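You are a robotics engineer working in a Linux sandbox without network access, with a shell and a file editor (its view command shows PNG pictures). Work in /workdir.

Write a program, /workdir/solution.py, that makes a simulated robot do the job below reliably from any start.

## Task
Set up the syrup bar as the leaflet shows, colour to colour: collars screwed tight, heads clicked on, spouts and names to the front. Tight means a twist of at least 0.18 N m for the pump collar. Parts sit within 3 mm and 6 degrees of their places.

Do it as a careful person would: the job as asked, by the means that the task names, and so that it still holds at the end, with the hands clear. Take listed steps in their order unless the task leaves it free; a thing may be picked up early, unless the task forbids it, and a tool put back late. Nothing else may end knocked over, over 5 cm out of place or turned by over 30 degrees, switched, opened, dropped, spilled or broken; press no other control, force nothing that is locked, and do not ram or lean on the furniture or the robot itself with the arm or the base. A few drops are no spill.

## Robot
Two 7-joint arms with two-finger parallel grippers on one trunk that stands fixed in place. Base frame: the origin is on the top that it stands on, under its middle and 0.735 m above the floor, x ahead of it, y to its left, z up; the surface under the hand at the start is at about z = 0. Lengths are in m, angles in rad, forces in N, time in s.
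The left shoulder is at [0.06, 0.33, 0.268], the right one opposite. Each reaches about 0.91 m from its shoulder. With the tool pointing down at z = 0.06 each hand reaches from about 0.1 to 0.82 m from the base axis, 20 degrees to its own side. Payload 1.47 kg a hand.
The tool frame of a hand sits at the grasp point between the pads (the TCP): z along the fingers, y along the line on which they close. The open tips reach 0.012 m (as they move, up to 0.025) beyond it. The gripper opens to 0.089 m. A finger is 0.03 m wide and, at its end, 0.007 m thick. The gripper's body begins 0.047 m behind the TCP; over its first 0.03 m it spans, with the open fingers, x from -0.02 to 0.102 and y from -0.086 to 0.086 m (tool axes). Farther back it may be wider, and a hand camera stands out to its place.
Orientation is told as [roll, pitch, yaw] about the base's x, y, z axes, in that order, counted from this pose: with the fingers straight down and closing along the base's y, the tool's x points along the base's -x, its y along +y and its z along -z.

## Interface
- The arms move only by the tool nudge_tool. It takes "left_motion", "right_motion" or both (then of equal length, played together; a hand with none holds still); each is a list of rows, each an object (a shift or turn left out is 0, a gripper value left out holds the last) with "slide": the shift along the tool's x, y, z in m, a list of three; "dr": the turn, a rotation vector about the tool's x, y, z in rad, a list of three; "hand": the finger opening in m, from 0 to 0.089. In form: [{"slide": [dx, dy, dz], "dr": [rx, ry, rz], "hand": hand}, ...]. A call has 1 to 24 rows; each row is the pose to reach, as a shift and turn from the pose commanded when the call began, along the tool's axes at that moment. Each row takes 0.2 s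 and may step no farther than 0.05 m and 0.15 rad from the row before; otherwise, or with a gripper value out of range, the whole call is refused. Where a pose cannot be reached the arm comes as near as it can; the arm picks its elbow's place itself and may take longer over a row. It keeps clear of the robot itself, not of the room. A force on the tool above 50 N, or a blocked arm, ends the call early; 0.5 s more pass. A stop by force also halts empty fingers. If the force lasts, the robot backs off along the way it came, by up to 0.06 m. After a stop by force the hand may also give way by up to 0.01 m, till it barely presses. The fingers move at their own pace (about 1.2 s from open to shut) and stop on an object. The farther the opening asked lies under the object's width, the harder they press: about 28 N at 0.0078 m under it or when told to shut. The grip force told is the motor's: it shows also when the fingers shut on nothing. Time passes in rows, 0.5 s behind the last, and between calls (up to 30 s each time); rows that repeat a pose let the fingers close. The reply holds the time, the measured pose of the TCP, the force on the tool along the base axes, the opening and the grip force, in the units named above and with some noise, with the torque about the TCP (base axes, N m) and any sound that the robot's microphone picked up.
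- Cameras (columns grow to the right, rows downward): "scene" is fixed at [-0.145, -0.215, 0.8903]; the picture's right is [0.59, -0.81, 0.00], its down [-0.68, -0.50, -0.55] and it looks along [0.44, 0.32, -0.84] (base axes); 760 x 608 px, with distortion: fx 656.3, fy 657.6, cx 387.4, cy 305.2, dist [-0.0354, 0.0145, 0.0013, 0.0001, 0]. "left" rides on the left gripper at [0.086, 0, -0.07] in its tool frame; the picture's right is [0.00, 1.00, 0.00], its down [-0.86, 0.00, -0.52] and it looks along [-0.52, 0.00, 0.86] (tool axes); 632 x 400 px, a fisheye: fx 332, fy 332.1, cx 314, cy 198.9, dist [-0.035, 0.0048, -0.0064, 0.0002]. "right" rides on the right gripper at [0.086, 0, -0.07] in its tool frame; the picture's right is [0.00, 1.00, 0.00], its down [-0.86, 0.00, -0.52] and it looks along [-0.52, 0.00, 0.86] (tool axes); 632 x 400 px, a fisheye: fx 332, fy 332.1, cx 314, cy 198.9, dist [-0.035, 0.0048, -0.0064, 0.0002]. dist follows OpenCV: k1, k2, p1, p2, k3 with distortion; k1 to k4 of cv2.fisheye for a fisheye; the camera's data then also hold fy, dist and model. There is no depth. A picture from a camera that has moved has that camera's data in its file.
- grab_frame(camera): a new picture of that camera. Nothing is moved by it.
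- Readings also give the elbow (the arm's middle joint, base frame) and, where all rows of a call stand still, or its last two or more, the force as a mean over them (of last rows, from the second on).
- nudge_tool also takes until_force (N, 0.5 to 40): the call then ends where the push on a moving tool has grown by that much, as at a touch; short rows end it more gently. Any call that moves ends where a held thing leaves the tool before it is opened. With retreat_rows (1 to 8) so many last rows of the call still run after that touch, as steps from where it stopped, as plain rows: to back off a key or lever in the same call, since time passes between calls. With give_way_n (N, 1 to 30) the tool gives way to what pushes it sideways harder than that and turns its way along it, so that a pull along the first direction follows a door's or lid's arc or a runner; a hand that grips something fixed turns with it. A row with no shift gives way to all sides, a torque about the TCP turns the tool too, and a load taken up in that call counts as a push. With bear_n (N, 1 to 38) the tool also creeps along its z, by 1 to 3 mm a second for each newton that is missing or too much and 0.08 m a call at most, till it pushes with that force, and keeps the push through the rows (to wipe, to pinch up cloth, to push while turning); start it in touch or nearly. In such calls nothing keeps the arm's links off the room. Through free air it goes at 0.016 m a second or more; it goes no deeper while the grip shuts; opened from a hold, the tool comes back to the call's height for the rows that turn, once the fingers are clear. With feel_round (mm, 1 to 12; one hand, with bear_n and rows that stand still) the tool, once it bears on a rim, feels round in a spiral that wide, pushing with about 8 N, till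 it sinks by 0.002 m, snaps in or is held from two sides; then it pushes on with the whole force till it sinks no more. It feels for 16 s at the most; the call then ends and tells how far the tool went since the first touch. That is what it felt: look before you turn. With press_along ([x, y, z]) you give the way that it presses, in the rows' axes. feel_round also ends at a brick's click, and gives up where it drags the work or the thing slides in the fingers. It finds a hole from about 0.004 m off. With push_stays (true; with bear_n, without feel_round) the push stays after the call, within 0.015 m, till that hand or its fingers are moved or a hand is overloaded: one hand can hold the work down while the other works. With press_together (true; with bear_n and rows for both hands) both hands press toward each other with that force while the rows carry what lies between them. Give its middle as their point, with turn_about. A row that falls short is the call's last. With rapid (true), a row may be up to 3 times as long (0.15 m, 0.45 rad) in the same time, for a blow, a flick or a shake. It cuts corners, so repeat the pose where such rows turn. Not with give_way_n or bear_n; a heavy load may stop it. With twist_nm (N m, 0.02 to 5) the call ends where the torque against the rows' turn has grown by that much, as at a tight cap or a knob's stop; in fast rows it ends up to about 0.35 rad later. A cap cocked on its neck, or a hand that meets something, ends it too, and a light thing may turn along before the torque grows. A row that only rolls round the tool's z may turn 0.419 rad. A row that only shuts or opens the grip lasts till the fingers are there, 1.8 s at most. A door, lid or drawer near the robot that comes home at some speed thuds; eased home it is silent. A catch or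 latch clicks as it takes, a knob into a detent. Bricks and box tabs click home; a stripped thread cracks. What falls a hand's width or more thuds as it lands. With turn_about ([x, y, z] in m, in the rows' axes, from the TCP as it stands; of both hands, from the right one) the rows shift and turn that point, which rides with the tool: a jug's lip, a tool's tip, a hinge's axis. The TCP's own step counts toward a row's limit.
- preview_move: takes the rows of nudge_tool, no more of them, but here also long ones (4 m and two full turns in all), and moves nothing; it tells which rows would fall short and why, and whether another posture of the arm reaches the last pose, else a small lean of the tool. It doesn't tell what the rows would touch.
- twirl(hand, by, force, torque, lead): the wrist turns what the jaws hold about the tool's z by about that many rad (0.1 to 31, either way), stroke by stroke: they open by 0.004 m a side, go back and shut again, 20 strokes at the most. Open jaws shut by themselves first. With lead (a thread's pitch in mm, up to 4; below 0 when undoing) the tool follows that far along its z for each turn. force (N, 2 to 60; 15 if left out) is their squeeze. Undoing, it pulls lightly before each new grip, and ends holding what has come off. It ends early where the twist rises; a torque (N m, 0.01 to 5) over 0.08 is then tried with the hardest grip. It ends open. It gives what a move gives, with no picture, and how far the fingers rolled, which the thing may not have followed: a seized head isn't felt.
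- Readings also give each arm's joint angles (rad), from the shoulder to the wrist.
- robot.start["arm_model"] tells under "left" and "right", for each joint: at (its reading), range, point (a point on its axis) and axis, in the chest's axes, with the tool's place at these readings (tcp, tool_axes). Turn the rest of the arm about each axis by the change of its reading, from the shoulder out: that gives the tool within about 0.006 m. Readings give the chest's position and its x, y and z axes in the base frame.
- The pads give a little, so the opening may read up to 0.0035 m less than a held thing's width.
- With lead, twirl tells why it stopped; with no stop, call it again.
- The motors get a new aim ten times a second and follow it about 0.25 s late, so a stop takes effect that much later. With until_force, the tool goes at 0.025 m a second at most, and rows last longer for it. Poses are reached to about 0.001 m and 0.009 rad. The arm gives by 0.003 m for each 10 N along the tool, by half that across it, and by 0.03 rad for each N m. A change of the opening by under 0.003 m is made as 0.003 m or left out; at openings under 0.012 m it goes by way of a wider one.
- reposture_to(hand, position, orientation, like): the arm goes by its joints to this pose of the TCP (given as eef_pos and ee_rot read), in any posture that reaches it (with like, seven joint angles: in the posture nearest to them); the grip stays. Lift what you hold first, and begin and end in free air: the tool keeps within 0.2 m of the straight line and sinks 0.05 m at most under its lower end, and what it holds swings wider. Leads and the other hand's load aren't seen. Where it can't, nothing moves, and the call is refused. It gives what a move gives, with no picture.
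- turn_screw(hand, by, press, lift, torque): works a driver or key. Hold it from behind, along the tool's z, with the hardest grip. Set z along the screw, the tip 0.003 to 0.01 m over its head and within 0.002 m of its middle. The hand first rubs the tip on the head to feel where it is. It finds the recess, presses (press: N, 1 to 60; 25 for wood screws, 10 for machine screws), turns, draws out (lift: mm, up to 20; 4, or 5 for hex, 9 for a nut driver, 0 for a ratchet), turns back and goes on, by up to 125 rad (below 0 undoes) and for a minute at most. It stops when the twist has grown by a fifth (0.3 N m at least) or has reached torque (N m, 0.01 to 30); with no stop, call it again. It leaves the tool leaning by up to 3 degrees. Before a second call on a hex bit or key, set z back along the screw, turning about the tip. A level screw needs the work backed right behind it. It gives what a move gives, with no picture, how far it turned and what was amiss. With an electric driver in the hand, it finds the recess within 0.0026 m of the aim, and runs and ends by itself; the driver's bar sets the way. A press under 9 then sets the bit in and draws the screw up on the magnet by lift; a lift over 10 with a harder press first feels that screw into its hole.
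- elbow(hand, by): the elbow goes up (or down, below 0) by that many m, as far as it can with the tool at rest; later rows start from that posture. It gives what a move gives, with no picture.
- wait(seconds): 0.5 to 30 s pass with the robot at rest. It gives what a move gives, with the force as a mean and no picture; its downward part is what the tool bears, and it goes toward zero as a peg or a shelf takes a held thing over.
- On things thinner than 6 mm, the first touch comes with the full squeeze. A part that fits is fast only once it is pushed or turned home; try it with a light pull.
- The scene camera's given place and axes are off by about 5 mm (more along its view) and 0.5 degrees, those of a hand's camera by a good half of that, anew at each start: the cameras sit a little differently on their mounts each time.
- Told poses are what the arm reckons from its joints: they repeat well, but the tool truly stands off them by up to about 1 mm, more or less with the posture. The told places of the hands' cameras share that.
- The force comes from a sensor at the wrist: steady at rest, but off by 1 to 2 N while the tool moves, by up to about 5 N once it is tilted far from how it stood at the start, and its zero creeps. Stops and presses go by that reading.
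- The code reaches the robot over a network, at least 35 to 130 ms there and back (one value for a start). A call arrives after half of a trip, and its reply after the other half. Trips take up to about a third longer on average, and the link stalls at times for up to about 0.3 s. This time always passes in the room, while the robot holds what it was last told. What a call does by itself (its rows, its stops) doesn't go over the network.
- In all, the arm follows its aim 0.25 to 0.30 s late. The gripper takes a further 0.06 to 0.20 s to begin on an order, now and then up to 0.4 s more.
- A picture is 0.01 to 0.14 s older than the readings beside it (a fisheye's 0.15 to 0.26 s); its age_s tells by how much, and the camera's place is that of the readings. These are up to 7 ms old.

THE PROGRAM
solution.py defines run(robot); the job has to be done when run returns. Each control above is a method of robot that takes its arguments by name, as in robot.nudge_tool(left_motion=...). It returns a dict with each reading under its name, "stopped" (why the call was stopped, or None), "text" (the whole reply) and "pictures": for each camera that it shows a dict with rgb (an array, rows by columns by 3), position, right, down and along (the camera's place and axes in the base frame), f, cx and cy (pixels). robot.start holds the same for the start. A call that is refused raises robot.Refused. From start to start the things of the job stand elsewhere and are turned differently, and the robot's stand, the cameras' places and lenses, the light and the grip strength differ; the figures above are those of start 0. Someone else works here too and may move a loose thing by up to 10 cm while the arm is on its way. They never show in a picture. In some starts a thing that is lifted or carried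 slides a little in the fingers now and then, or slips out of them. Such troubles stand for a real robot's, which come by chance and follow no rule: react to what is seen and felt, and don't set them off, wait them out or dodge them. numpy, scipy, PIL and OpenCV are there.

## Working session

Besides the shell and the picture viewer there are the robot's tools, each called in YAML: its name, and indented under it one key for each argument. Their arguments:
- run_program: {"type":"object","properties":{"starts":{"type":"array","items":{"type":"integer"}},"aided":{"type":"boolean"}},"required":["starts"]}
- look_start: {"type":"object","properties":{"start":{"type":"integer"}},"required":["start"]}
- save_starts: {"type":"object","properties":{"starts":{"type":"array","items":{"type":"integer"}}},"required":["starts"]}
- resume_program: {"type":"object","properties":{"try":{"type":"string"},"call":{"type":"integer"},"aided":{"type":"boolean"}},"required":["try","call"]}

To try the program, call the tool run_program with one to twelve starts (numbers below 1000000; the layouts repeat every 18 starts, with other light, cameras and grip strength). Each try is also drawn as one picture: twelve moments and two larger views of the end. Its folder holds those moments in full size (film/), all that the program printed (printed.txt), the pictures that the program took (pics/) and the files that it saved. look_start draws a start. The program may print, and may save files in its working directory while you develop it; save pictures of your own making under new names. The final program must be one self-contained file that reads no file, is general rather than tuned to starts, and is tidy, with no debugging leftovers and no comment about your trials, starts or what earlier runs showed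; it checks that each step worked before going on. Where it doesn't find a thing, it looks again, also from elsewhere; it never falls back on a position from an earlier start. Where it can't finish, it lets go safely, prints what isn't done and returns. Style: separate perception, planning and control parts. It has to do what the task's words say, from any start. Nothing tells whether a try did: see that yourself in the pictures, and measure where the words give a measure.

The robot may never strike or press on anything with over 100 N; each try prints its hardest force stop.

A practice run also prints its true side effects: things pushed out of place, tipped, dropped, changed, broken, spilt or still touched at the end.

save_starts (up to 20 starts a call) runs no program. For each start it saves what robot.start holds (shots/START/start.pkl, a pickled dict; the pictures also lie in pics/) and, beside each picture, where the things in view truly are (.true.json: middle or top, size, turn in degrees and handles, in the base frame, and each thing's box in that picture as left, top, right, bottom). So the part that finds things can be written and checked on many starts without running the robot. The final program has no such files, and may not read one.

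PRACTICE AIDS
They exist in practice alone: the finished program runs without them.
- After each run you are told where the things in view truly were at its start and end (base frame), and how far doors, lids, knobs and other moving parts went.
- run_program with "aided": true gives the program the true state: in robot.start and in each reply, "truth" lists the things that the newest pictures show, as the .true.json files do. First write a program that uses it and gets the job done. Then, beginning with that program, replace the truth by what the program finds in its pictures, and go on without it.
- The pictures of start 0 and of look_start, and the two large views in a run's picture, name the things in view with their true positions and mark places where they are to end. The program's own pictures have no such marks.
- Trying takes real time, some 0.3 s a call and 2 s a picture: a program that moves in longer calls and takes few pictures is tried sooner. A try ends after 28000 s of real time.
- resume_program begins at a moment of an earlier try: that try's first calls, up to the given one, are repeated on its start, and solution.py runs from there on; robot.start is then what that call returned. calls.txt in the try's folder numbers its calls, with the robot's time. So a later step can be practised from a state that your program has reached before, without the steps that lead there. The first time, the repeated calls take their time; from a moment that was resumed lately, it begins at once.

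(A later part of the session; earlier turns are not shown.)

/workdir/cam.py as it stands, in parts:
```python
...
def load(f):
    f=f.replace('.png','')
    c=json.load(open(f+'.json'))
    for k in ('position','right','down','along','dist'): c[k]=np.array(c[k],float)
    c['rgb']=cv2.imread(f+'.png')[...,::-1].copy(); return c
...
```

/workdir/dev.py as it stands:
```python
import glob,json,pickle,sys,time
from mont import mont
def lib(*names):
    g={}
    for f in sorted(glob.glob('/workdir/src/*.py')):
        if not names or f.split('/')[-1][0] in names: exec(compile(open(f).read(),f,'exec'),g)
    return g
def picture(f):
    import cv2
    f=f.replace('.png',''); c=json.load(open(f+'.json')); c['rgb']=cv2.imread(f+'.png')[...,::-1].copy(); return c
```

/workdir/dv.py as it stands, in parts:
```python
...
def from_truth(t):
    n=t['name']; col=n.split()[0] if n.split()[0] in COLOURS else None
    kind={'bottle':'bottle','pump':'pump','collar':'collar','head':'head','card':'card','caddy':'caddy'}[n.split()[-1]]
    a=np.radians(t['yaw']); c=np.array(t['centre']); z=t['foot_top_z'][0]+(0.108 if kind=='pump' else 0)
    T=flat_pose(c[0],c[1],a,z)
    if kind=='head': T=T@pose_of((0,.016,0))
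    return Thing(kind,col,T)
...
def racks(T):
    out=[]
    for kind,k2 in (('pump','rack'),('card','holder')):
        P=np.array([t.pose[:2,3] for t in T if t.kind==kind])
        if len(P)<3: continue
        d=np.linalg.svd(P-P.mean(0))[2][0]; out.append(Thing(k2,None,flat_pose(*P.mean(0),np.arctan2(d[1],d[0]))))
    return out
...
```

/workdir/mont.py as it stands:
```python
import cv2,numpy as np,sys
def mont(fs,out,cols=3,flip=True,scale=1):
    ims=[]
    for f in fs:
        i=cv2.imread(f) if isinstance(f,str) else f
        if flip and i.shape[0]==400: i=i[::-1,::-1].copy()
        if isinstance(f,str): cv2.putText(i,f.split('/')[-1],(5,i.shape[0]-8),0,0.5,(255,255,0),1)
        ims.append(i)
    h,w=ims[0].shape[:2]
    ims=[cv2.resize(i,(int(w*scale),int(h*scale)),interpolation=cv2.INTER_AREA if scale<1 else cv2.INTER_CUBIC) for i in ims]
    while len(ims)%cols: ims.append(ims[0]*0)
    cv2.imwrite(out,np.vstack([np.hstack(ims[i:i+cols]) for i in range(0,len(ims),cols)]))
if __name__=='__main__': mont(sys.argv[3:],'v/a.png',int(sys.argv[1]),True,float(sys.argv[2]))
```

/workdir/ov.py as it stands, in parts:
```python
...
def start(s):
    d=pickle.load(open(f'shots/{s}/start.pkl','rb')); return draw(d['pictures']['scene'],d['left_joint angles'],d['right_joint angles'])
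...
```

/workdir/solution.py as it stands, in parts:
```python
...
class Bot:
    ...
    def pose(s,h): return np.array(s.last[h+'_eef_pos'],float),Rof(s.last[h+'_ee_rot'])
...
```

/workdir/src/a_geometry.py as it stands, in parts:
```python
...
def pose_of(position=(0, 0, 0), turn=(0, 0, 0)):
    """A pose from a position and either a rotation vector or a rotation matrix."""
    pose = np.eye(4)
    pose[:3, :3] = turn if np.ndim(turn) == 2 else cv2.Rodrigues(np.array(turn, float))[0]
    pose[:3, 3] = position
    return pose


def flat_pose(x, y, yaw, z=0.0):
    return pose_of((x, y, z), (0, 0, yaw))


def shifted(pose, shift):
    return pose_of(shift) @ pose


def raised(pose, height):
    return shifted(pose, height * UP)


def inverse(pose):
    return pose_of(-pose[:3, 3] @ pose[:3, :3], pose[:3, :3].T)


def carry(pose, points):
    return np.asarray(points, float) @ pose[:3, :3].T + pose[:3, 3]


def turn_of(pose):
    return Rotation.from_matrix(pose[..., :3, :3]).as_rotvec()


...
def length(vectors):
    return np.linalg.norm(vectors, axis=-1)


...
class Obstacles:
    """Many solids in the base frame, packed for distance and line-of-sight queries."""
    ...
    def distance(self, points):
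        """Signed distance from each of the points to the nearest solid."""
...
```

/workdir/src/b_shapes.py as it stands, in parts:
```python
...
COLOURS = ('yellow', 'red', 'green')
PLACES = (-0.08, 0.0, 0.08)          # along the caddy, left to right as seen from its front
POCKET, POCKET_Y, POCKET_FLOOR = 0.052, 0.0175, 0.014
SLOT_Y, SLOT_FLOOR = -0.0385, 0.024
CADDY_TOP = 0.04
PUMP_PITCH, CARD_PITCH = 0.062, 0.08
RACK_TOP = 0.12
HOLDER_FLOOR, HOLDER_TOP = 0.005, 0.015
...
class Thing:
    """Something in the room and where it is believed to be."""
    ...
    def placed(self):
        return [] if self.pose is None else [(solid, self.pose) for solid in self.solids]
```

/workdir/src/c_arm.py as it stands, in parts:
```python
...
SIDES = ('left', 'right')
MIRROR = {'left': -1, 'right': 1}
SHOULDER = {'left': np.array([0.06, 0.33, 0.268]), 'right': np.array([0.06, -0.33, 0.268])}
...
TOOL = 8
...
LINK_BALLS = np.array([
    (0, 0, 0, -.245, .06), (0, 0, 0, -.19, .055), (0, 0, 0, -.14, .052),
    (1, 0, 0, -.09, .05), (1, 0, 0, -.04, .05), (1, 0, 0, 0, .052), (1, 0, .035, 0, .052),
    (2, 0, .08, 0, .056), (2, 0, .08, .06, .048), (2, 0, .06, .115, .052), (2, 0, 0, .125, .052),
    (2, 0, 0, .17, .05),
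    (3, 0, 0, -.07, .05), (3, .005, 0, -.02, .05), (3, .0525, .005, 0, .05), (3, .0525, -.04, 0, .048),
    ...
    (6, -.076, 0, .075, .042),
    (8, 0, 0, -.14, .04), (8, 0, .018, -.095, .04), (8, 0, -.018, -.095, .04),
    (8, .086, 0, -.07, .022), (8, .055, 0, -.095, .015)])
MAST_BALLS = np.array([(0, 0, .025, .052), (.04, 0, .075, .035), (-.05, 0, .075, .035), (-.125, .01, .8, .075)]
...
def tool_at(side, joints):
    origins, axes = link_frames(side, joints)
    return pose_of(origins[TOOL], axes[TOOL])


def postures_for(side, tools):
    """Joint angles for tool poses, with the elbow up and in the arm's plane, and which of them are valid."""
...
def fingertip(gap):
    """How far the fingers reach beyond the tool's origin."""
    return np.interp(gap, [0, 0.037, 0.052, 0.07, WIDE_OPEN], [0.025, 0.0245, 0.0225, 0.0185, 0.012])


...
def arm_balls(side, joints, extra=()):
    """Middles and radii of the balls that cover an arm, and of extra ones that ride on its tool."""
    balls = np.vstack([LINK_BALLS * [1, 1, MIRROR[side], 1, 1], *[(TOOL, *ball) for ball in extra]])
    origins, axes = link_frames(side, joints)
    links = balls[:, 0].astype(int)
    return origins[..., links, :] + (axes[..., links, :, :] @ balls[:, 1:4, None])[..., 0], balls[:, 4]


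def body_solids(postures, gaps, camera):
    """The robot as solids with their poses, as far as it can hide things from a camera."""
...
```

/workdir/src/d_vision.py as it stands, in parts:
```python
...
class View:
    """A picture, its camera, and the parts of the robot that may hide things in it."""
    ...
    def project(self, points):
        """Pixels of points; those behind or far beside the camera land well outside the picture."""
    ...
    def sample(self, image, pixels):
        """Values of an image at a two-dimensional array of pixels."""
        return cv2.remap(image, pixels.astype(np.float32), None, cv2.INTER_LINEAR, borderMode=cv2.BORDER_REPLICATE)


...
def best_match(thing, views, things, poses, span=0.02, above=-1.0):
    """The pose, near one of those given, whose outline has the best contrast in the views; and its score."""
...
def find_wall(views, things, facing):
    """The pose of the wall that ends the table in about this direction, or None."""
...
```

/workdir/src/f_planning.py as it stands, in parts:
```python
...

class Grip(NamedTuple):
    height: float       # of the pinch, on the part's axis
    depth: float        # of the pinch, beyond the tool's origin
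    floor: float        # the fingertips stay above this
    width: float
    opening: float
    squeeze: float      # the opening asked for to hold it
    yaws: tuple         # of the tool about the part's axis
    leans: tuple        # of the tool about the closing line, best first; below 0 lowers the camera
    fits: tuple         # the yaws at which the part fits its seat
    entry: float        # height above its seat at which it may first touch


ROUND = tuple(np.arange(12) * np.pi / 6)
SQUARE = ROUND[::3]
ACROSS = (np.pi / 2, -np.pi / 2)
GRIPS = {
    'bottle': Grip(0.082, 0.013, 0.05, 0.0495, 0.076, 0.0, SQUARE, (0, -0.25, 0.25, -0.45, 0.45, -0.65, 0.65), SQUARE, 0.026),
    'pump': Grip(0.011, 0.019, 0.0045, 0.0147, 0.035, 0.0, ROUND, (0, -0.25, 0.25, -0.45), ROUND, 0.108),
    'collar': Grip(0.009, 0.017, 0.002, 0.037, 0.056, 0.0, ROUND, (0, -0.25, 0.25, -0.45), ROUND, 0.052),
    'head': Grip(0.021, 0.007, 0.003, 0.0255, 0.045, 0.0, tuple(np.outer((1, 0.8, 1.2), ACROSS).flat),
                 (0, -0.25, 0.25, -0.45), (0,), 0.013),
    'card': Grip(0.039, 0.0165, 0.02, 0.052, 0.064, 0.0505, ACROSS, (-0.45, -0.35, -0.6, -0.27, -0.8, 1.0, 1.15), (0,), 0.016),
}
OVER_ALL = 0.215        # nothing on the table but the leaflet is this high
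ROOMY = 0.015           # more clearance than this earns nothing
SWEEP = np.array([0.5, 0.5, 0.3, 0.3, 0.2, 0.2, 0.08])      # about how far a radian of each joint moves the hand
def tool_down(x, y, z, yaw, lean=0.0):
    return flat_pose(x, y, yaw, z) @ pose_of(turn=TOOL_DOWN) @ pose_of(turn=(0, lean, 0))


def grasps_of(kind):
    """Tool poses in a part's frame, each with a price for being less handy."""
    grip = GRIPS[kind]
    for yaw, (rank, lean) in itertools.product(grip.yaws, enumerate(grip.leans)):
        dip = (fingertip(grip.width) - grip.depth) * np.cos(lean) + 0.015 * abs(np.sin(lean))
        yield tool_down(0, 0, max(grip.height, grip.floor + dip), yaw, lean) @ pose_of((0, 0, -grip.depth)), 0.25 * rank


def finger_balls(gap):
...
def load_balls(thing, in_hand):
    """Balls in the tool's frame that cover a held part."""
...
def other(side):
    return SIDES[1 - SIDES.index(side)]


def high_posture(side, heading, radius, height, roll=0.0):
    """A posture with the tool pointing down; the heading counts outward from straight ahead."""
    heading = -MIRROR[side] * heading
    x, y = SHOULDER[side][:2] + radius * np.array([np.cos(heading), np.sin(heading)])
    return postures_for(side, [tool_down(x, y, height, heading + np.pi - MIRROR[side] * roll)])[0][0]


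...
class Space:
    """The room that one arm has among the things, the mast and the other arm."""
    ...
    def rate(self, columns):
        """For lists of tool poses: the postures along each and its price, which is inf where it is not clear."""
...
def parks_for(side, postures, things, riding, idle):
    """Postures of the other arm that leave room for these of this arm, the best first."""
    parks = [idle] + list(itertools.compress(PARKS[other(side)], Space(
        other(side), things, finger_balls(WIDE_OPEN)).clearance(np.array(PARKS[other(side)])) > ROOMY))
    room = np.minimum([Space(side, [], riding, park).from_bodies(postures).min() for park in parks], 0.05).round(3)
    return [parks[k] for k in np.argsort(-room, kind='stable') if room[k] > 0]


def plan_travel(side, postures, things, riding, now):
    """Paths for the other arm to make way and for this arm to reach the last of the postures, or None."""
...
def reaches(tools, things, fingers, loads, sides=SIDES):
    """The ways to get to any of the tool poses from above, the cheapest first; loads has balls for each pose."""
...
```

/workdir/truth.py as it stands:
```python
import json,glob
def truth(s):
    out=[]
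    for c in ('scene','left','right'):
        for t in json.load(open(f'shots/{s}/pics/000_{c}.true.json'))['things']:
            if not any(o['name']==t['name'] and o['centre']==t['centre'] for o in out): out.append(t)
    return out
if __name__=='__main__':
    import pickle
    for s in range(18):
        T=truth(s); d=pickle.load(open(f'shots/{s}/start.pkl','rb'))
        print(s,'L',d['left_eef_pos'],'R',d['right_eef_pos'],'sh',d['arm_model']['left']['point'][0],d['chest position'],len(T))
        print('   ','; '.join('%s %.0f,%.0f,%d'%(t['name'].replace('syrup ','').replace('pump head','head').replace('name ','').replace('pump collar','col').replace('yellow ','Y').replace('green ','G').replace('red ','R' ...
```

```bash
cd /workdir; cat > src/g_control.py <<'E'


# ======================================================================================
# Control: the moves of one arm, and pictures
# ======================================================================================

class Trouble(Exception):
    """A step did not go as it should."""


class Arm:
    """One arm with its latest readings and its camera's mount."""

    def __init__(self, robot, side):
        self.robot, self.side = robot, side
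        self.mount = np.eye(4)      # the camera's true pose in the frame of its told pose
        self.read(robot.start)

    def read(self, reply):
        def reading(name):
            return np.array(reply[f'{self.side}_{name}'], float)
        self.pose = pose_of(reading('eef_pos'), Rotation.from_euler('xyz', reading('ee_rot')).as_matrix() @ TOOL_DOWN)
        self.joints, self.force, self.gap = reading('joint angles'), reading('wrist_force'), float(reading('finger_gap'))
        return reply

    def nudge(self, rows, **options):
        return self.read(self.robot.nudge_tool(**{f'{self.side}_motion': rows}, **options))

    def move(self, target, step=0.03, **options):
        """Goes straight to a tool pose; returns why it stopped early, if it did."""
        change = inverse(self.pose) @ target
        slide, turn = change[:3, 3], turn_of(change)
        count = int(min(max(length(slide) / step, length(turn) / 0.1) + 1, 24))
        return self.nudge([{'slide': (share * slide).tolist(), 'dr': (share * turn).tolist()}
                           for share in np.arange(1, count + 1) / count], **options)['stopped']

    def push(self, shift):
        """Shifts the commanded pose along the base axes, whatever the tool bears on; returns the reply."""
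        count = int(length(shift) / 0.02 + 1)
        return self.nudge([{'slide': (share * shift @ self.pose[:3, :3]).tolist()} for share in np.arange(1, count + 1) / count])

    def grip(self, opening):
        self.nudge([{'hand': float(opening)}])

    def follow(self, postures):
        for posture in postures:
            tool = tool_at(self.side, posture)
            reply = self.read(self.robot.reposture_to(
                hand=self.side, position=tool[:3, 3].tolist(), like=posture.tolist(),
                orientation=Rotation.from_matrix(tool[:3, :3] @ TOOL_DOWN).as_euler('xyz').tolist()))
            if reply['stopped']:
                raise Trouble(f'the {self.side} arm was stopped: {reply["stopped"]}')

    def twirl(self, **options):
        return self.read(self.robot.twirl(hand=self.side, **options))

    def rest(self):
        self.read(self.robot.wait(seconds=0.5))


def view_from(picture, camera, arms):
    """A view from a picture that was taken with the arms as they stand."""
    solids = body_solids({side: arm.joints for side, arm in arms.items()},
                         {side: arm.gap for side, arm in arms.items()}, camera)
    return View(picture, arms[camera].mount if camera in arms else np.eye(4), solids)
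E
cat > build.py <<'E'
import glob,sys
src=''.join(open(f).read() for f in sorted(glob.glob('/workdir/src/*.py')))
for f in sys.argv[1:]: src+='\n\n'+open(f).read()
open('/workdir/solution.py','w').write(src); compile(src,'solution.py','exec'); print(src.count('\n'),'lines')
E
cat > t10.py <<'E'
import pickle
LOOKS=[('left',.36,.2,.4,0),('right',.36,-.2,.4,0),('left',.3,.25,.38,-1.6),('left',.36,.45,.38,.3),('left',.24,.42,.38,1.6),('left',.25,.35,.38,2.5),('left',.3,.1,.28,-.6),
 ('right',.3,-.25,.38,-1.3),('right',.3,.05,.36,1.4),('right',.25,-.1,.3,2.8),('right',.33,.05,.28,.2)]
def run(robot):
    arms={h:Arm(robot,h) for h in SIDES}; log=[]
    def snap(c):
        arms['left'].rest(); arms['right'].rest()
        p=robot.grab_frame(camera=c)['pictures'][c]; log.append((c,p,{h:a.joints for h,a in arms.items()},{h:a.gap for h,a in arms.items()},{h:a.pose for h,a in arms.items()})); return view_from(p,c,arms)
    V=[view_from(p,c,arms) for c,p in robot.start['pictures'].items()]
    L=Thing('leaflet'); sc,L.pose=best_match(L,V,[],[flat_pose(x,y,a) for x in np.arange(.38,.6,.08) for y in np.arange(-.04,.3,.08) for a in np.radians(np.arange(-110,-69,4))],.048)
    def walls(): return [Thing('wall',None,w) for w in (find_wall(V,[L],a) for a in (0,np.pi/2)) if w is not None]
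    for a in arms.values(): a.move(raised(a.pose,max(.36-a.pose[2,3],0)))
    for h,x,y,z,cam in LOOKS:
        A=[L]+walls(); F=finger_balls(WIDE_OPEN)
        q,price=Space(h,A,F).rate([[tool_down(x,y,z,cam+np.pi)]])
        pl=plan_travel(h,q[0],A,F,{k:a.joints for k,a in arms.items()}) if np.isfinite(price[0]) else None
        print(h,x,y,z,cam,len(A),price,None if pl is None else [len(p) for p in pl])
        if pl is None: continue
        arms[other(h)].follow(pl[0]); arms[h].follow(pl[1]); V.append(snap(h)); print('   ',(arms[h].joints-q[0,0]).round(2))
    if GRIPPER:
        for gap,yaw in ((.052,np.pi),(.052,np.pi/2),(.052,-np.pi/2)):
            q=postures_for('left',[tool_down(.3,.13,.33,yaw)])[0]; pl=plan_travel('left',q,A,F,{k:a.joints for k,a in arms.items()})
            arms['right'].follow(pl[0]); arms['left'].follow(pl[1]); arms['left'].grip(gap)
            q,ok=postures_for('right',[tool_down(.3,-.08,.36,-np.pi/2,-1.0)]); print(q,ok); pl=plan_travel('right',q,A,F,{k:a.joints for k,a in arms.items()})
            if pl: arms['left'].follow(pl[0]); arms['right'].follow(pl[1]); snap('right')
    pickle.dump(log,open('log.pkl','wb'))
GRIPPER=True
E
python3 build.py t10.py; python3 - <<'E'
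from dv import *
for yaw,lean in ((-np.pi/2,-1),(-np.pi/2,1),(np.pi/2,1),(np.pi/2,-1),(0,1),(np.pi,1)):
  for y in (-.08,-.03):
    T=tool_down(.3,y,.36,yaw,lean); q,ok=postures_for('right',[T]); print(yaw,lean,T[:3,2],T[:3,:3]@[-.52,0,.86],carry(T,(.086,0,-.07)),q,ok)
E
```

```text
955 lines
-1.5707963267948966 -1 [ 0.   -0.84 -0.54] [ 0.   -1.   -0.03] [0.3  0.03 0.33] [[ 1.13  0.22  0.    1.55 -0.48  2.26 -0.57]] [ True]
-1.5707963267948966 -1 [ 0.   -0.84 -0.54] [ 0.   -1.   -0.03] [0.3  0.08 0.33] [[ 1.17  0.4   0.    1.3  -0.47  2.34 -0.57]] [ True]
-1.5707963267948966 1 [-0.    0.84 -0.54] [-0.    0.44 -0.9 ] [ 0.3  -0.09  0.47] [[ 0.27 -0.83  0.    2.64  1.04  1.22 -1.64]] [ True]
-1.5707963267948966 1 [-0.    0.84 -0.54] [-0.    0.44 -0.9 ] [ 0.3  -0.04  0.47] [[ 0.51 -0.75  0.    2.62  1.07  0.99 -1.56]] [ True]
1.5707963267948966 1 [-0.   -0.84 -0.54] [-0.   -0.44 -0.9 ] [ 0.3  -0.07  0.47] [[ 1.13  0.22  0.    1.55 -0.48  2.26  2.57]] [ True]
1.5707963267948966 1 [-0.   -0.84 -0.54] [-0.   -0.44 -0.9 ] [ 0.3  -0.02  0.47] [[ 1.17  0.4   0.    1.3  -0.47  2.34  2.58]] [ True]
1.5707963267948966 -1 [ 0.    0.84 -0.54] [ 0.    1.   -0.03] [ 0.3  -0.19  0.33] [[ 0.27 -0.83  0.    2.64  1.04  1.22  1.5 ]] [ True]
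1.5707963267948966 -1 [ 0.    0.84 -0.54] [ 0.    1.   -0.03] [ 0.3  -0.14  0.33] [[ 0.51 -0.75  0.    2.62  1.07  0.99  1.58]] [ True]
0 1 [-0.84  0.   -0.54] [-0.44  0.   -0.9 ] [ 0.31 -0.08  0.47] [[ 0.47  0.21  0.    1.58  0.5   2.24 -2.55]] [ True]
0 1 [-0.84  0.   -0.54] [-0.44  0.   -0.9 ] [ 0.31 -0.03  0.47] [[ 0.54  0.29  0.    1.47  0.58  2.22 -2.45]] [ True]
3.141592653589793 1 [ 0.84 -0.   -0.54] [ 0.44 -0.   -0.9 ] [ 0.29 -0.08  0.47] [[ 1.36 -0.8   0.    2.62 -1.04  1.26  1.68]] [ True]
3.141592653589793 1 [ 0.84 -0.   -0.54] [ 0.44 -0.   -0.9 ] [ 0.29 -0.03  0.47] [[ 1.4  -0.59  0.    2.49 -1.06  1.26  1.76]] [ True]
```

```bash
cd /workdir; sed -i 's/tool_down(.3,.13,.33,yaw)/tool_down(.3,.09,.3,yaw)/; s/tool_down(.3,-.08,.36,-np.pi\/2,-1.0)/tool_down(.3,-.07,.41,np.pi\/2,-1.0)/; s/(.052,-np.pi\/2))/(.03,np.pi\/2))/' t10.py; python3 build.py t10.py
```

```text
955 lines
```

run_program:
  starts: [0]

```text
start 0: the program ran to its end; ended at 97 s after 70 calls; force stops 0; side effects: none; picture: runs/012_start0/film.png
truly, at the start (base frame, m): syrup caddy middle [0.276, 0.207, 0.02], turned 170.0 degrees; yellow syrup bottle middle [0.182, 0.338, 0.061], turned 73.0 degrees; yellow syrup pump middle [0.493, 0.362, 0.088], turned -88.0 degrees; yellow name card middle [0.436, -0.086, 0.028], turned -86.0 degrees; red syrup bottle middle [0.255, 0.513, 0.061], turned 59.0 degrees; red syrup pump middle [0.489, 0.486, 0.088], turned -88.0 degrees; red name card middle [0.441, -0.166, 0.028], turned -86.0 degrees; green syrup bottle middle [0.32, 0.335, 0.061], turned 160.0 degrees; green syrup pump middle [0.491, 0.424, 0.088], turned -88.0 degrees; green name card middle [0.431, -0.006, 0.028], turned -86.0 degrees; pump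 collar middle [0.238, 0.072, 0.009], turned -92.0 degrees; yellow pump head middle [0.338, -0.161, 0.012], turned -68.0 degrees; pump collar middle [0.173, -0.076, 0.009], turned 101.0 degrees; red pump head middle [0.354, 0.066, 0.012], turned 37.0 degrees; pump collar middle [0.205, -0.183, 0.009], turned -81.0 degrees; green pump head middle [0.314, -0.033, 0.012], turned -76.0 degrees
truly, at the end (base frame, m): syrup caddy middle [0.276, 0.207, 0.02], turned 170.0 degrees; yellow syrup bottle middle [0.182, 0.338, 0.061], turned 73.0 degrees; yellow syrup pump middle [0.493, 0.362, 0.088], turned -88.0 degrees; yellow name card middle [0.436, -0.086, 0.028], turned -86.0 degrees; red syrup bottle middle [0.255, 0.513, 0.061], turned 59.0 degrees; red syrup pump middle [0.489, 0.486, 0.088], turned -88.0 degrees; red name card middle [0.441, -0.166, 0.028], turned -86.0 degrees; green syrup bottle middle [0.32, 0.335, 0.061], turned 160.0 degrees; green syrup pump middle [0.491, 0.424, 0.088], turned -88.0 degrees; green name card middle [0.431, -0.006, 0.028], turned -86.0 degrees; pump collar middle [0.238, 0.072, 0.009], turned -92.0 degrees; yellow pump head middle [0.338, -0.161, 0.012], turned -68.0 degrees; pump collar middle [0.173, -0.076, 0.009], turned 101.0 degrees; red pump head middle [0.354, 0.066, 0.012], turned 37.0 degrees; pump collar middle [0.205, -0.183, 0.009], turned -81.0 degrees; green pump head middle [0.314, -0.033, 0.012], turned -76.0 degrees
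left 0.36 0.2 0.4 0 3 [0.] [0, 1]
    [ 0.03 -0.   -0.02  0.   -0.01  0.    0.01]
right 0.36 -0.2 0.4 0 3 [0.] [0, 1]
    [-0.02 -0.    0.01  0.    0.   -0.   -0.  ]
left 0.3 0.25 0.38 -1.6 3 [0.] [0, 1]
    [ 0.01 -0.   -0.01  0.   -0.   -0.    0.01]
left 0.36 0.45 0.38 0.3 3 [0.] [0, 1]
    [ 0.02  0.   -0.02 -0.   -0.01  0.    0.01]
left 0.24 0.42 0.38 1.6 3 [0.] [0, 1]
    [-0.01  0.    0.   -0.    0.01  0.   -0.01]
left 0.25 0.35 0.38 2.5 3 [0.385487] [0, 1]
    [-0.02 -0.    0.01  0.    0.01 -0.   -0.01]
left 0.3 0.1 0.28 -0.6 3 [0.] [0, 1]
    [-0.02 -0.    0.02  0.    0.01 -0.   -0.01]
right 0.3 -0.25 0.38 -1.3 3 [0.] [0, 1]
    [ 0.02 -0.   -0.01  0.   -0.01 -0.    0.01]
right 0.3 0.05 0.36 1.4 3 [0.06662827] [2, 1]
    [-0.09  0.    0.08 -0.    0.01  0.   -0.01]
right 0.25 -0.1 0.3 2.8 3 [0.] [0, 1]
    [ 0. -0. -0.  0. -0. -0. -0.]
right 0.33 0.05 0.28 0.2 3 [0.] [0, 1]
    [-0.08  0.    0.08 -0.    0.    0.   -0.  ]
[[ 0.29669773 -0.81814097  0.          2.51625593  1.01063401  1.25283655
   1.62329106]] [ True]
[[ 0.29669773 -0.81814097  0.          2.51625593  1.01063401  1.25283655
   1.62329106]] [ True]
[[ 0.29669773 -0.81814097  0.          2.51625593  1.01063401  1.25283655
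   1.62329106]] [ True]
```

```bash
cd /workdir; ls runs/012_start0 runs/012_start0/pics | head -50; cat >> dv.py <<'E'
class A_:
    pass
def logviews(d,mounts=None):
    mounts=mounts or {h:np.eye(4) for h in SIDES}; V=[]
    for i,(c,p,q,g,T) in enumerate(pickle.load(open(d+'/log.pkl','rb'))):
        v=View(p,mounts.get(c,np.eye(4)),body_solids(q,g,c)); v.name=f'{i} {c}'; v.raw=p['rgb']; v.cam=c; v.tools=T; v.q=q; v.gaps=g; V.append(v)
    return V,mounts
E
python3 - <<'E'
from dv import *
V,M=logviews('runs/012_start0')
mont([v.raw[::-1,::-1,::-1].copy() for v in V[:12]],'v/a.png',3,False,.8)
E
```

```text
runs/012_start0:
calls.txt
film
film.png
log.pkl
pics
printed.txt
solution.py

runs/012_start0/pics:
000_left.json
000_left.png
000_right.json
000_right.png
000_scene.json
000_scene.png
007_left.json
007_left.png
012_right.json
012_right.png
017_left.json
017_left.png
022_left.json
022_left.png
027_left.json
027_left.png
031_left.json
031_left.png
036_left.json
036_left.png
041_right.json
041_right.png
049_right.json
049_right.png
054_right.json
054_right.png
059_right.json
059_right.png
072_right.json
072_right.png
079_right.json
079_right.png
086_right.json
086_right.png
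```

View /workdir/v/a.png

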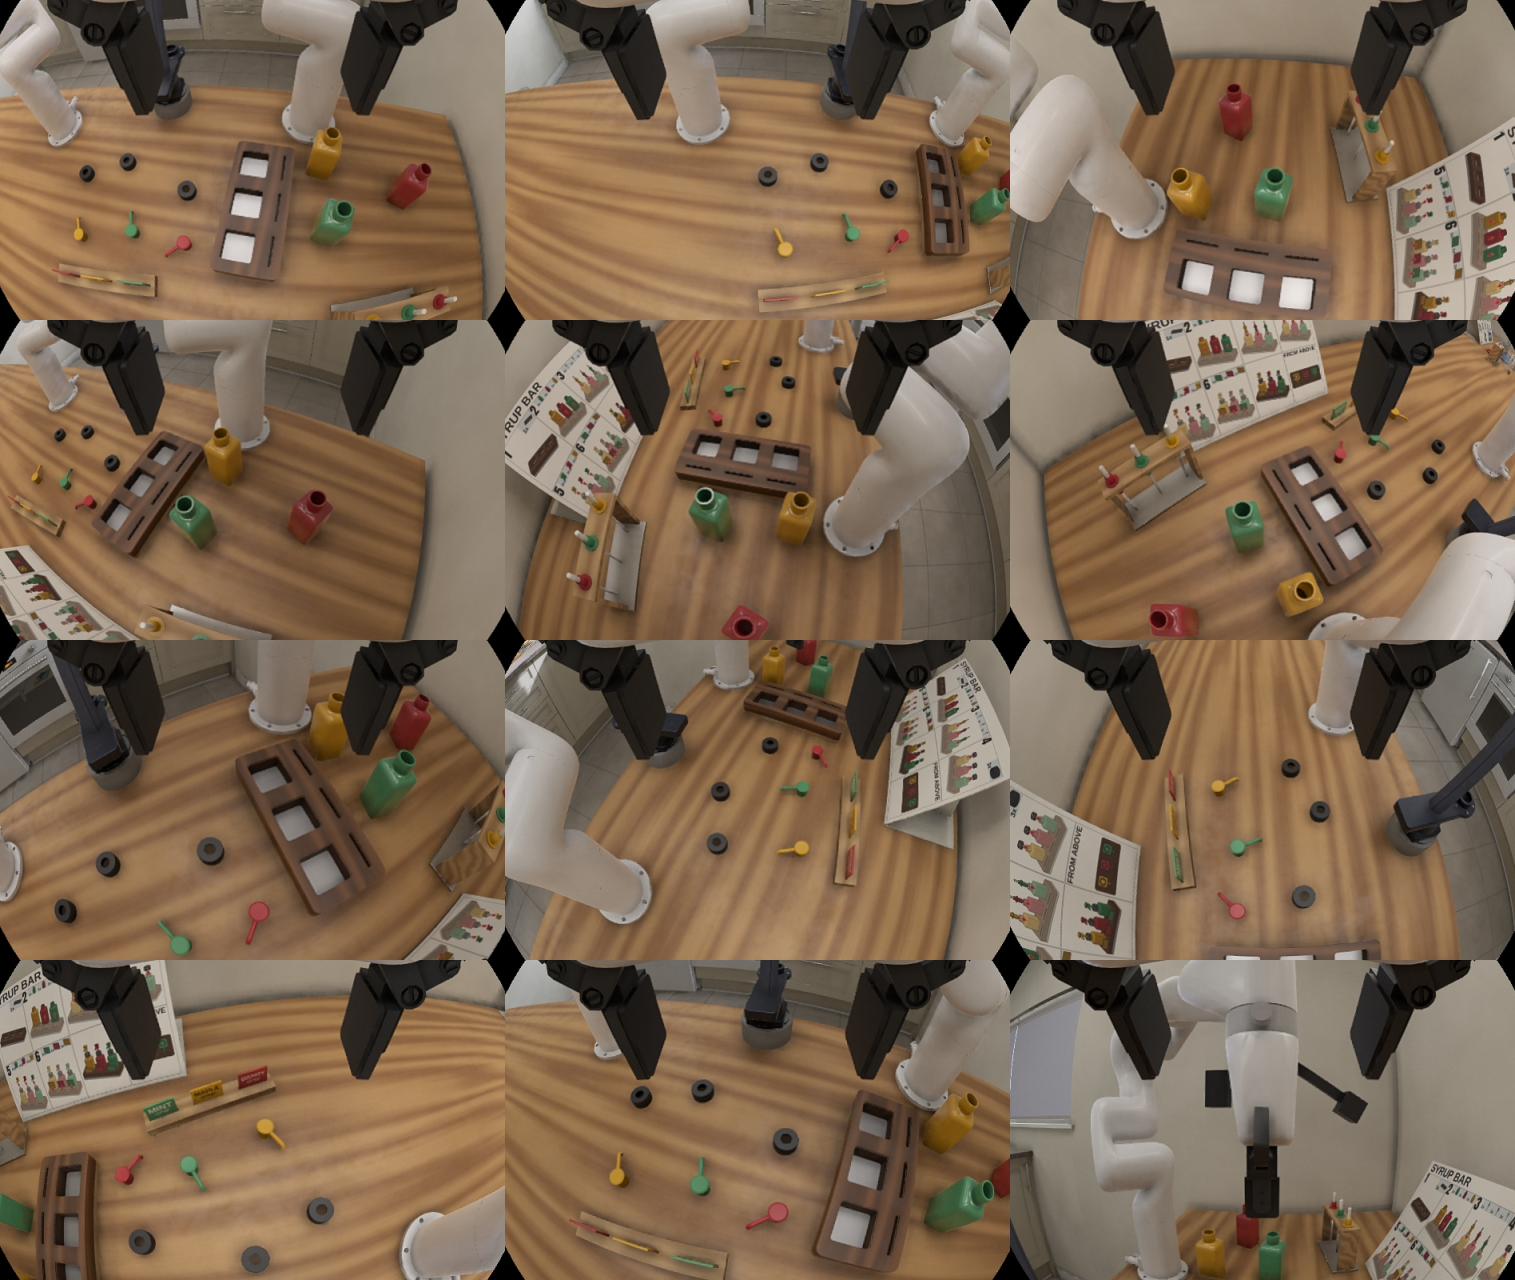

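```bash
cd /workdir; python3 - <<'E'
from dv import *
V,M=logviews('runs/012_start0')
ims=[]
for v,ax in ((V[11],0),(V[12],1),(V[13],1)):
    T=v.tools['left']
    a,z=np.meshgrid(np.arange(-.1,.13,.0004),np.arange(-.22,.05,.0004))
    P=np.zeros(a.shape+(3,)); P[...,ax]=a; P[...,2]=z
    im=v.sample(v.raw,v.project(carry(T,P)))[...,::-1].copy(); im=np.clip(255*(im/255.)**.7,0,255).astype(np.uint8)
    for k in np.arange(-10,14,2): x=int((k*.01+.1)/.0004); cv2.line(im,(x,0),(x,999),(255,255,0) if k else (0,0,255),1); cv2.putText(im,str(k),(x+2,12),0,.4,(0,0,255))
    for k in np.arange(-22,6,2): y=int((k*.01+.22)/.0004); cv2.line(im,(0,y),(999,y),(255,255,0) if k else (0,0,255),1); cv2.putText(im,str(k),(2,y-2),0,.4,(0,0,255))
    ims.append(im); print(carry(inverse(T),v.pose[:3,3]))
mont(ims,'v/a.png',3,False,1)
E
```

```text
[-0.    0.27 -0.08]
[ 0.27 -0.   -0.08]
[ 0.27 -0.   -0.08]
```

View /workdir/v/a.png

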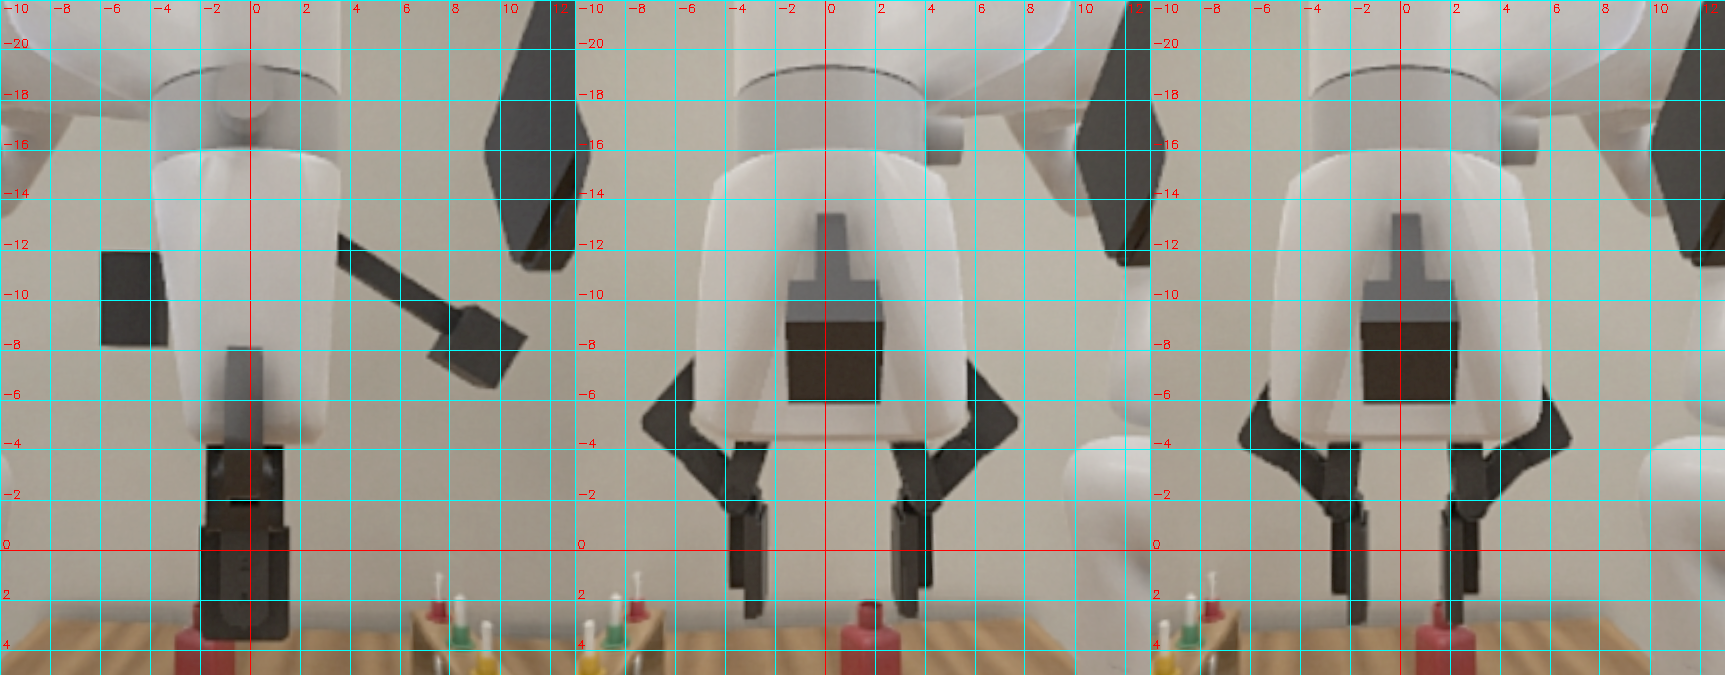

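```bash
cd /workdir; ls runs/011_start16/pics | tr '\n' ' '; ls runs/011_start16/film runs/012_start0/film; python3 mont.py 4 0.6 runs/012_start0/film/*.*g
```

```text
357_scene.json 357_scene.png 358_scene.json 358_scene.png 362_right.json 362_right.png 366_right.json 366_right.png 369_right.json 369_right.png 370_scene.json 370_scene.png 372_right.json 372_right.png 375_right.json 375_right.png 379_right.json 379_right.png 383_right.json 383_right.png 386_right.json 386_right.png 387_scene.json 387_scene.png 389_right.json 389_right.png 392_right.json 392_right.png 396_right.json 396_right.png 400_right.json 400_right.png 403_right.json 403_right.png 404_scene.json 404_scene.png 406_right.json 406_right.png 409_right.json 409_right.png 412_scene.json 412_scene.png runs/011_start16/film:
00_540s.png
01_569s.png
02_599s.png
03_599s.png
04_601s.png
05_601s.png
06_619s.png
07_639s.png
08_657s.png
09_657s.png
10_667s.png
11_667s.png

runs/012_start0/film:
00_0s.png
01_14s.png
02_19s.png
03_31s.png
04_40s.png
05_51s.png
06_57s.png
07_67s.png
08_73s.png
09_84s.png
10_90s.png
11_97s.png
```

View /workdir/runs/011_start16/film.png

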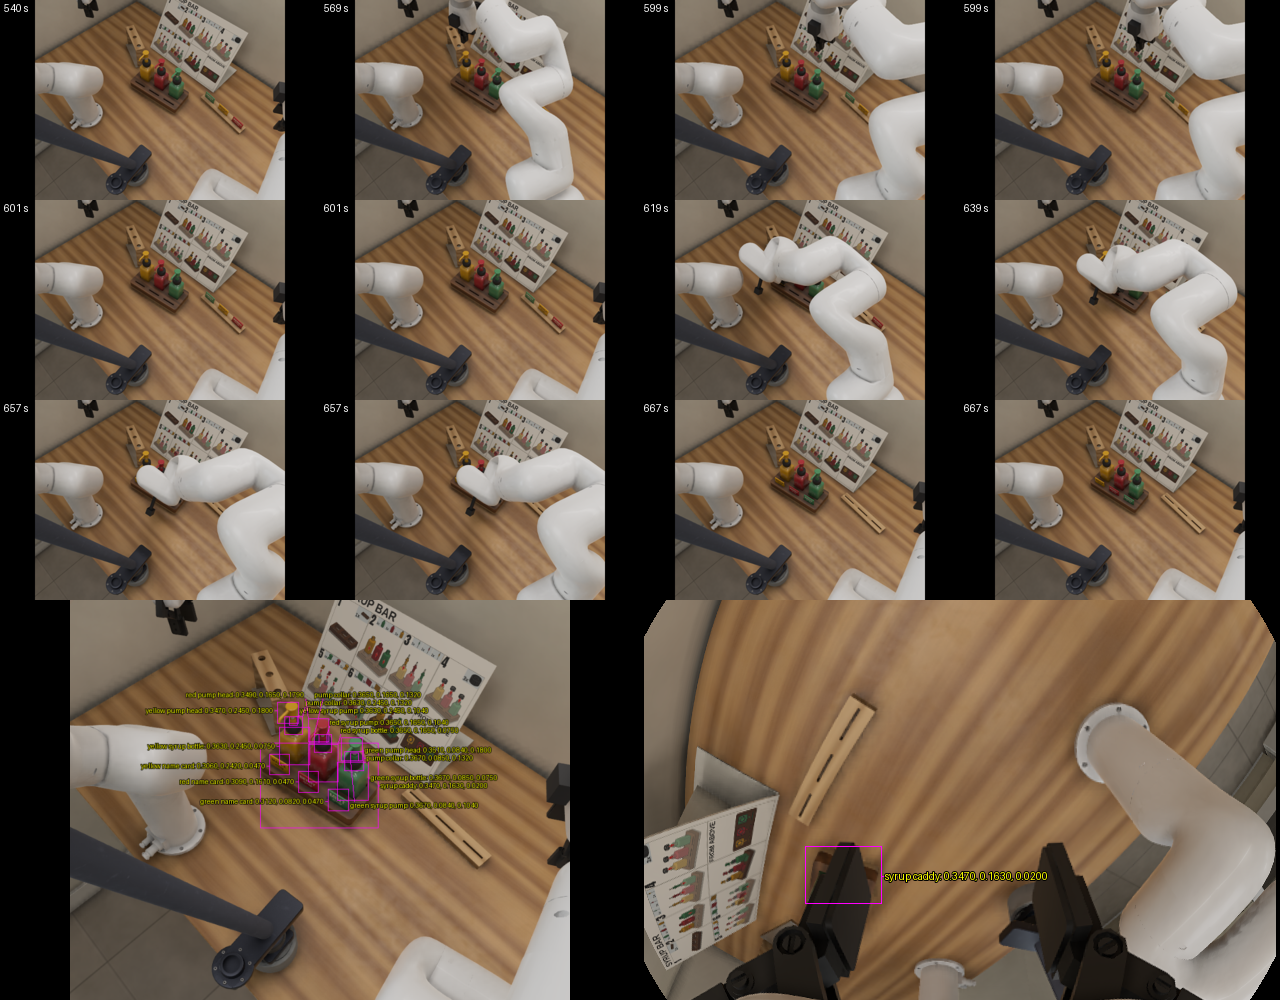

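```bash
cd /workdir; python3 - <<'E'
import re
p='src/c_arm.py'; s=open(p).read()
s=s.replace('''    (8, 0, 0, -.14, .04), (8, 0, .018, -.095, .04), (8, 0, -.018, -.095, .04),
    (8, .086, 0, -.07, .022), (8, .055, 0, -.095, .015)])''','''    (8, 0, 0, -.066, .023), (8, 0, 0, -.098, .031), (8, 0, .048, -.165, .012), (8, .055, 0, -.108, .012),
    *[(8, x, sign * y, z, radius) for sign in (-1, 1)
      for x, y, z, radius in ((0, .03, -.066, .023), (0, .022, -.098, .031), (0, .008, -.135, .04),
                              (-.043, .01, -.091, .016), (-.043, .01, -.108, .016), (.091, .006, -.083, .021))]])''')
s=s.replace("balls = np.vstack([LINK_BALLS * [1, 1, MIRROR[side], 1, 1], *[(TOOL, *ball) for ball in extra]])",
"balls = np.vstack([LINK_BALLS, *[(TOOL, *ball) for ball in extra]])\n    balls[balls[:, 0] < TOOL, 2] *= MIRROR[side]")
open(p,'w').write(s)
p='src/f_planning.py'; s=open(p).read()
a=s.index('class Grip'); b=s.index('OVER_ALL = ')
s=s[:a]+'''class Grip(NamedTuple):
    pinch: tuple        # in the part's frame
    pad: tuple          # the same point in the tool's frame
    floor: float        # the fingertips stay above this height of the part
    width: float
    opening: float
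    yaws: tuple         # of the tool about the pinch
    leans: tuple        # of the tool about the closing line, best first; below 0 lowers the camera
    fits: tuple         # the yaws at which the part fits its seat
    entry: float        # height above its seat at which it may first touch


ROUND = tuple(np.arange(12) * np.pi / 6)
SQUARE = ROUND[::3]
ACROSS = (np.pi / 2, -np.pi / 2)
UPRIGHT = (0, -0.25, 0.25, -0.45)
GRIPS = {
    'caddy': Grip((0.04, POCKET_Y, 0.028), (0, 0, 0.017), 0.018, 0.028, 0.05, ACROSS, UPRIGHT, (0,), 0.0),
    'bottle': Grip((0, 0, 0.082), (0, 0, 0.013), 0.05, 0.0495, 0.076, SQUARE, UPRIGHT + (0.45, -0.65, 0.65), SQUARE, 0.026),
    'pump': Grip((0, 0, 0.011), (0, 0, 0.019), 0.0045, 0.0147, 0.035, ROUND, UPRIGHT, ROUND, 0.108),
    'collar': Grip((0, 0, 0.009), (0, 0, 0.017), 0.002, 0.037, 0.056, ROUND, UPRIGHT, ROUND, 0.052),
    'head': Grip((0, 0, 0.021), (0, 0, 0.007), 0.003, 0.0255, 0.045, tuple(np.outer((1, 0.8, 1.2), ACROSS).flat),
                 UPRIGHT, (0,), 0.013),
    'card': Grip((0, 0, 0.038), (-0.006, 0, 0.0155), 0.02, 0.052, 0.064, ACROSS[:1], (-0.55, -0.47, -0.65, -0.4, -0.8), (0,), 0.016),
}
'''+s[b:]
s=s.replace('''        dip = (fingertip(grip.width) - grip.depth) * np.cos(lean) + 0.015 * abs(np.sin(lean))
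        yield tool_down(0, 0, max(grip.height, grip.floor + dip), yaw, lean) @ pose_of((0, 0, -grip.depth)), 0.25 * rank''',
'''        tool = tool_down(*grip.pinch, yaw, lean) @ inverse(pose_of(grip.pad))
        lowest = carry(tool, [(x, 0, fingertip(grip.width)) for x in (-0.015, 0.015)])[:, 2].min()
        yield raised(tool, max(grip.floor - lowest, 0)), 0.25 * rank''')
s+='''

def seat_of(kind, colour, caddy):
    """Where a part of this kind and colour belongs, for a pose of the caddy."""
    return caddy @ pose_of((PLACES[COLOURS.index(colour)], SLOT_Y if kind == 'card' else POCKET_Y, SEAT_HEIGHTS[kind]))


def card_price(caddy, fixtures, now):
    """How awkward the worst card slot is to reach once the caddy stands full at this pose."""
    things = fixtures + [Thing('caddy', None, caddy)] + [
        Thing(kind, colour, seat_of(kind, colour, caddy)) for kind in ('bottle', 'collar', 'head') for colour in COLOURS]
    grasps, handiness = zip(*grasps_of('card'))
    fingers, worst = finger_balls(GRIPS['card'].opening), 0.0
    for colour in COLOURS:
        loads = [load_balls(Thing('card'), inverse(grasp)) for grasp in grasps]
        puts = reaches([seat_of('card', colour, caddy) @ grasp for grasp in grasps], things, fingers, loads)
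        worst = max(worst, next((put.price + handiness[put.choice] for put in puts
                                 if parks_for(put.side, put.postures, things, fingers, now[other(put.side)])), np.inf))
        if np.isinf(worst):
            break
    return worst
'''
open(p,'w').write(s)
p='src/b_shapes.py'; s=open(p).read()
s=s.replace("CADDY_TOP = 0.04\n","CADDY_TOP = 0.04\nSEAT_HEIGHTS = {'bottle': POCKET_FLOOR, 'pump': 0.136, 'collar': 0.123, 'head': 0.167, 'card': SLOT_FLOOR}\n")
open(p,'w').write(s)
E
cat > e13.py <<'E'
from dv import *
from truth import truth
ROOM=pickle.load(open('room.pkl','rb'))
for s in map(int,sys.argv[1:]):
    T=[from_truth(t) for t in truth(s)]; F=racks(T)+[Thing(k,None,p) for k,p in zip(('leaflet','wall','wall'),ROOM[s])]
    caddy=[t for t in T if t.kind=='caddy'][0]; t0=time.time(); now={h:high_posture(h,0,.3,.4) for h in SIDES}
    p0=card_price(caddy.pose,F,now); out=[]
    if p0>1.5:
        ob=Obstacles([p for t in T+F if t is not caddy for p in t.placed()]); rim=caddy.solids[1].corners
        ring=np.array([(x,y,.01) for x in np.linspace(-.125,.125,26) for y in (-.057,.057)]+[(x,y,.01) for x in (-.128,.128) for y in np.linspace(-.05,.05,11)])
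        for turn in (0,-.2,.2,-.4,.4):
            for d,a in [(0,0)]+[(.04,a) for a in np.arange(8)*np.pi/4]:
                P=shifted(caddy.pose@flat_pose(0,0,turn),(d*np.cos(a),d*np.sin(a),0)); W=carry(P,ring)
                bases=min(length(W[:,:2]-SHOULDER[h][:2]).min() for h in SIDES)-.065
                free=min(ob.distance(W).min(),bases)
                if free>.012: out.append((round(card_price(P,F,now),1),turn,d,round(np.degrees(a)),round(free*1000)))
    print(s,round(time.time()-t0),round(p0,1),len(out),[tuple(map(float,o)) for o in sorted(out)[:4]],flush=True)
E
export OMP_NUM_THREADS=1 OPENBLAS_NUM_THREADS=1; (python3 e13.py 0 1 2 3 4 5 6 7 8 > /tmp/a.txt 2>&1 &  python3 e13.py 9 10 11 12 13 14 15 16 17 > /tmp/b.txt 2>&1; wait); cat /tmp/a.txt /tmp/b.txt
```

```text
0 2 inf 20 [(1.2, 0.0, 0.04, 0.0, 25.0), (1.8, -0.4, 0.04, 0.0, 24.0), (2.1, 0.0, 0.04, 315.0, 24.0), (3.1, 0.2, 0.04, 270.0, 19.0)]
1 0 0.2 0 []
2 1 inf 10 [(inf, -0.4, 0.0, 0.0, 20.0), (inf, -0.2, 0.0, 0.0, 21.0), (inf, 0.0, 0.0, 0.0, 26.0), (inf, 0.0, 0.04, 90.0, 20.0)]
3 0 0.3 0 []
4 2 inf 36 [(1.0, 0.2, 0.04, 315.0, 35.0), (1.2, -0.4, 0.04, 315.0, 50.0), (1.2, 0.4, 0.04, 315.0, 37.0), (1.3, 0.4, 0.04, 0.0, 28.0)]
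5 2 inf 40 [(1.0, -0.4, 0.04, 270.0, 22.0), (1.0, 0.2, 0.04, 270.0, 35.0), (1.2, -0.4, 0.04, 225.0, 52.0), (1.6, 0.4, 0.04, 315.0, 37.0)]
6 0 0.2 0 []
7 1 inf 26 [(3.2, -0.2, 0.04, 315.0, 25.0), (inf, -0.4, 0.0, 0.0, 27.0), (inf, -0.4, 0.04, 0.0, 40.0), (inf, -0.4, 0.04, 45.0, 34.0)]
8 0 0.0 0 []
9 0 0.0 0 []
10 1 inf 22 [(inf, -0.4, 0.0, 0.0, 24.0), (inf, -0.4, 0.04, 180.0, 19.0), (inf, -0.4, 0.04, 225.0, 41.0), (inf, -0.4, 0.04, 270.0, 13.0)]
11 1 inf 30 [(2.5, 0.0, 0.04, 270.0, 23.0), (inf, -0.4, 0.0, 0.0, 35.0), (inf, -0.4, 0.04, 135.0, 22.0), (inf, -0.4, 0.04, 180.0, 42.0)]
12 0 0.2 0 []
13 0 0.2 0 []
14 1 inf 22 [(0.0, -0.4, 0.04, 180.0, 33.0), (0.5, -0.2, 0.04, 180.0, 28.0), (0.8, -0.4, 0.04, 225.0, 60.0), (0.8, -0.2, 0.04, 225.0, 55.0)]
15 0 0.0 0 []
16 0 0.2 0 []
17 2 2.0 19 [(0.1, -0.4, 0.04, 90.0, 27.0), (0.5, -0.4, 0.04, 135.0, 42.0), (0.6, -0.2, 0.04, 135.0, 40.0), (1.0, -0.4, 0.04, 180.0, 31.0)]
```

```bash
cd /workdir; cat > t11.py <<'E'
def run(robot):
    arms={h:Arm(robot,h) for h in SIDES}; L=arms['left']; F=finger_balls(WIDE_OPEN)
    def go(h,T):
        q,ok=postures_for(h,[T]); pl=plan_travel(h,q,[],F,{k:a.joints for k,a in arms.items()}); arms[other(h)].follow(pl[0]); arms[h].follow(pl[1])
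    def show(tag,r=None): print(tag,L.pose[:3,3].round(4),L.force,L.gap,L.joints.round(2),r)
    for a in arms.values(): a.move(raised(a.pose,max(.36-a.pose[2,3],0)))
    # start 2: rack at (.259,.258) yaw -57
    rack=flat_pose(.259,.258,np.radians(-57)); T=rack@tool_down(.031,0,.125,np.pi)
    go('left',raised(T,.18)); L.grip(.07); L.move(T); robot.grab_frame(camera='left'); L.grip(.04); show('rack')
    r=L.move(shifted(L.pose,(0.0,.03,0)),step=.005,until_force=10); show('slid',r); L.grip(.07); L.move(raised(L.pose,.18)); robot.grab_frame(camera='scene')
    caddy=flat_pose(.338,.053,np.radians(-177)); g=next(grasps_of('caddy'))[0]
    for g,_ in grasps_of('caddy'):
        q,ok=postures_for('left',[caddy@g])
        if ok[0] and abs(q[0,6])<2: break
    go('left',raised(caddy@g,.22)); L.grip(.05); L.move(raised(caddy@g,.04)); r=L.move(caddy@g,until_force=5); show('in',r); L.grip(0); show('caddy')
    r=L.move(shifted(caddy,(0.03,.07,0))@flat_pose(0,0,-.1)@g,step=.01); show('slid',r); L.rest(); show('rest'); L.move(raised(L.pose,.02)); L.rest(); show('lift'); L.move(raised(L.pose,-.02)); L.grip(.05); L.move(raised(L.pose,.2))
E
python3 build.py t11.py
```

```text
971 lines
```

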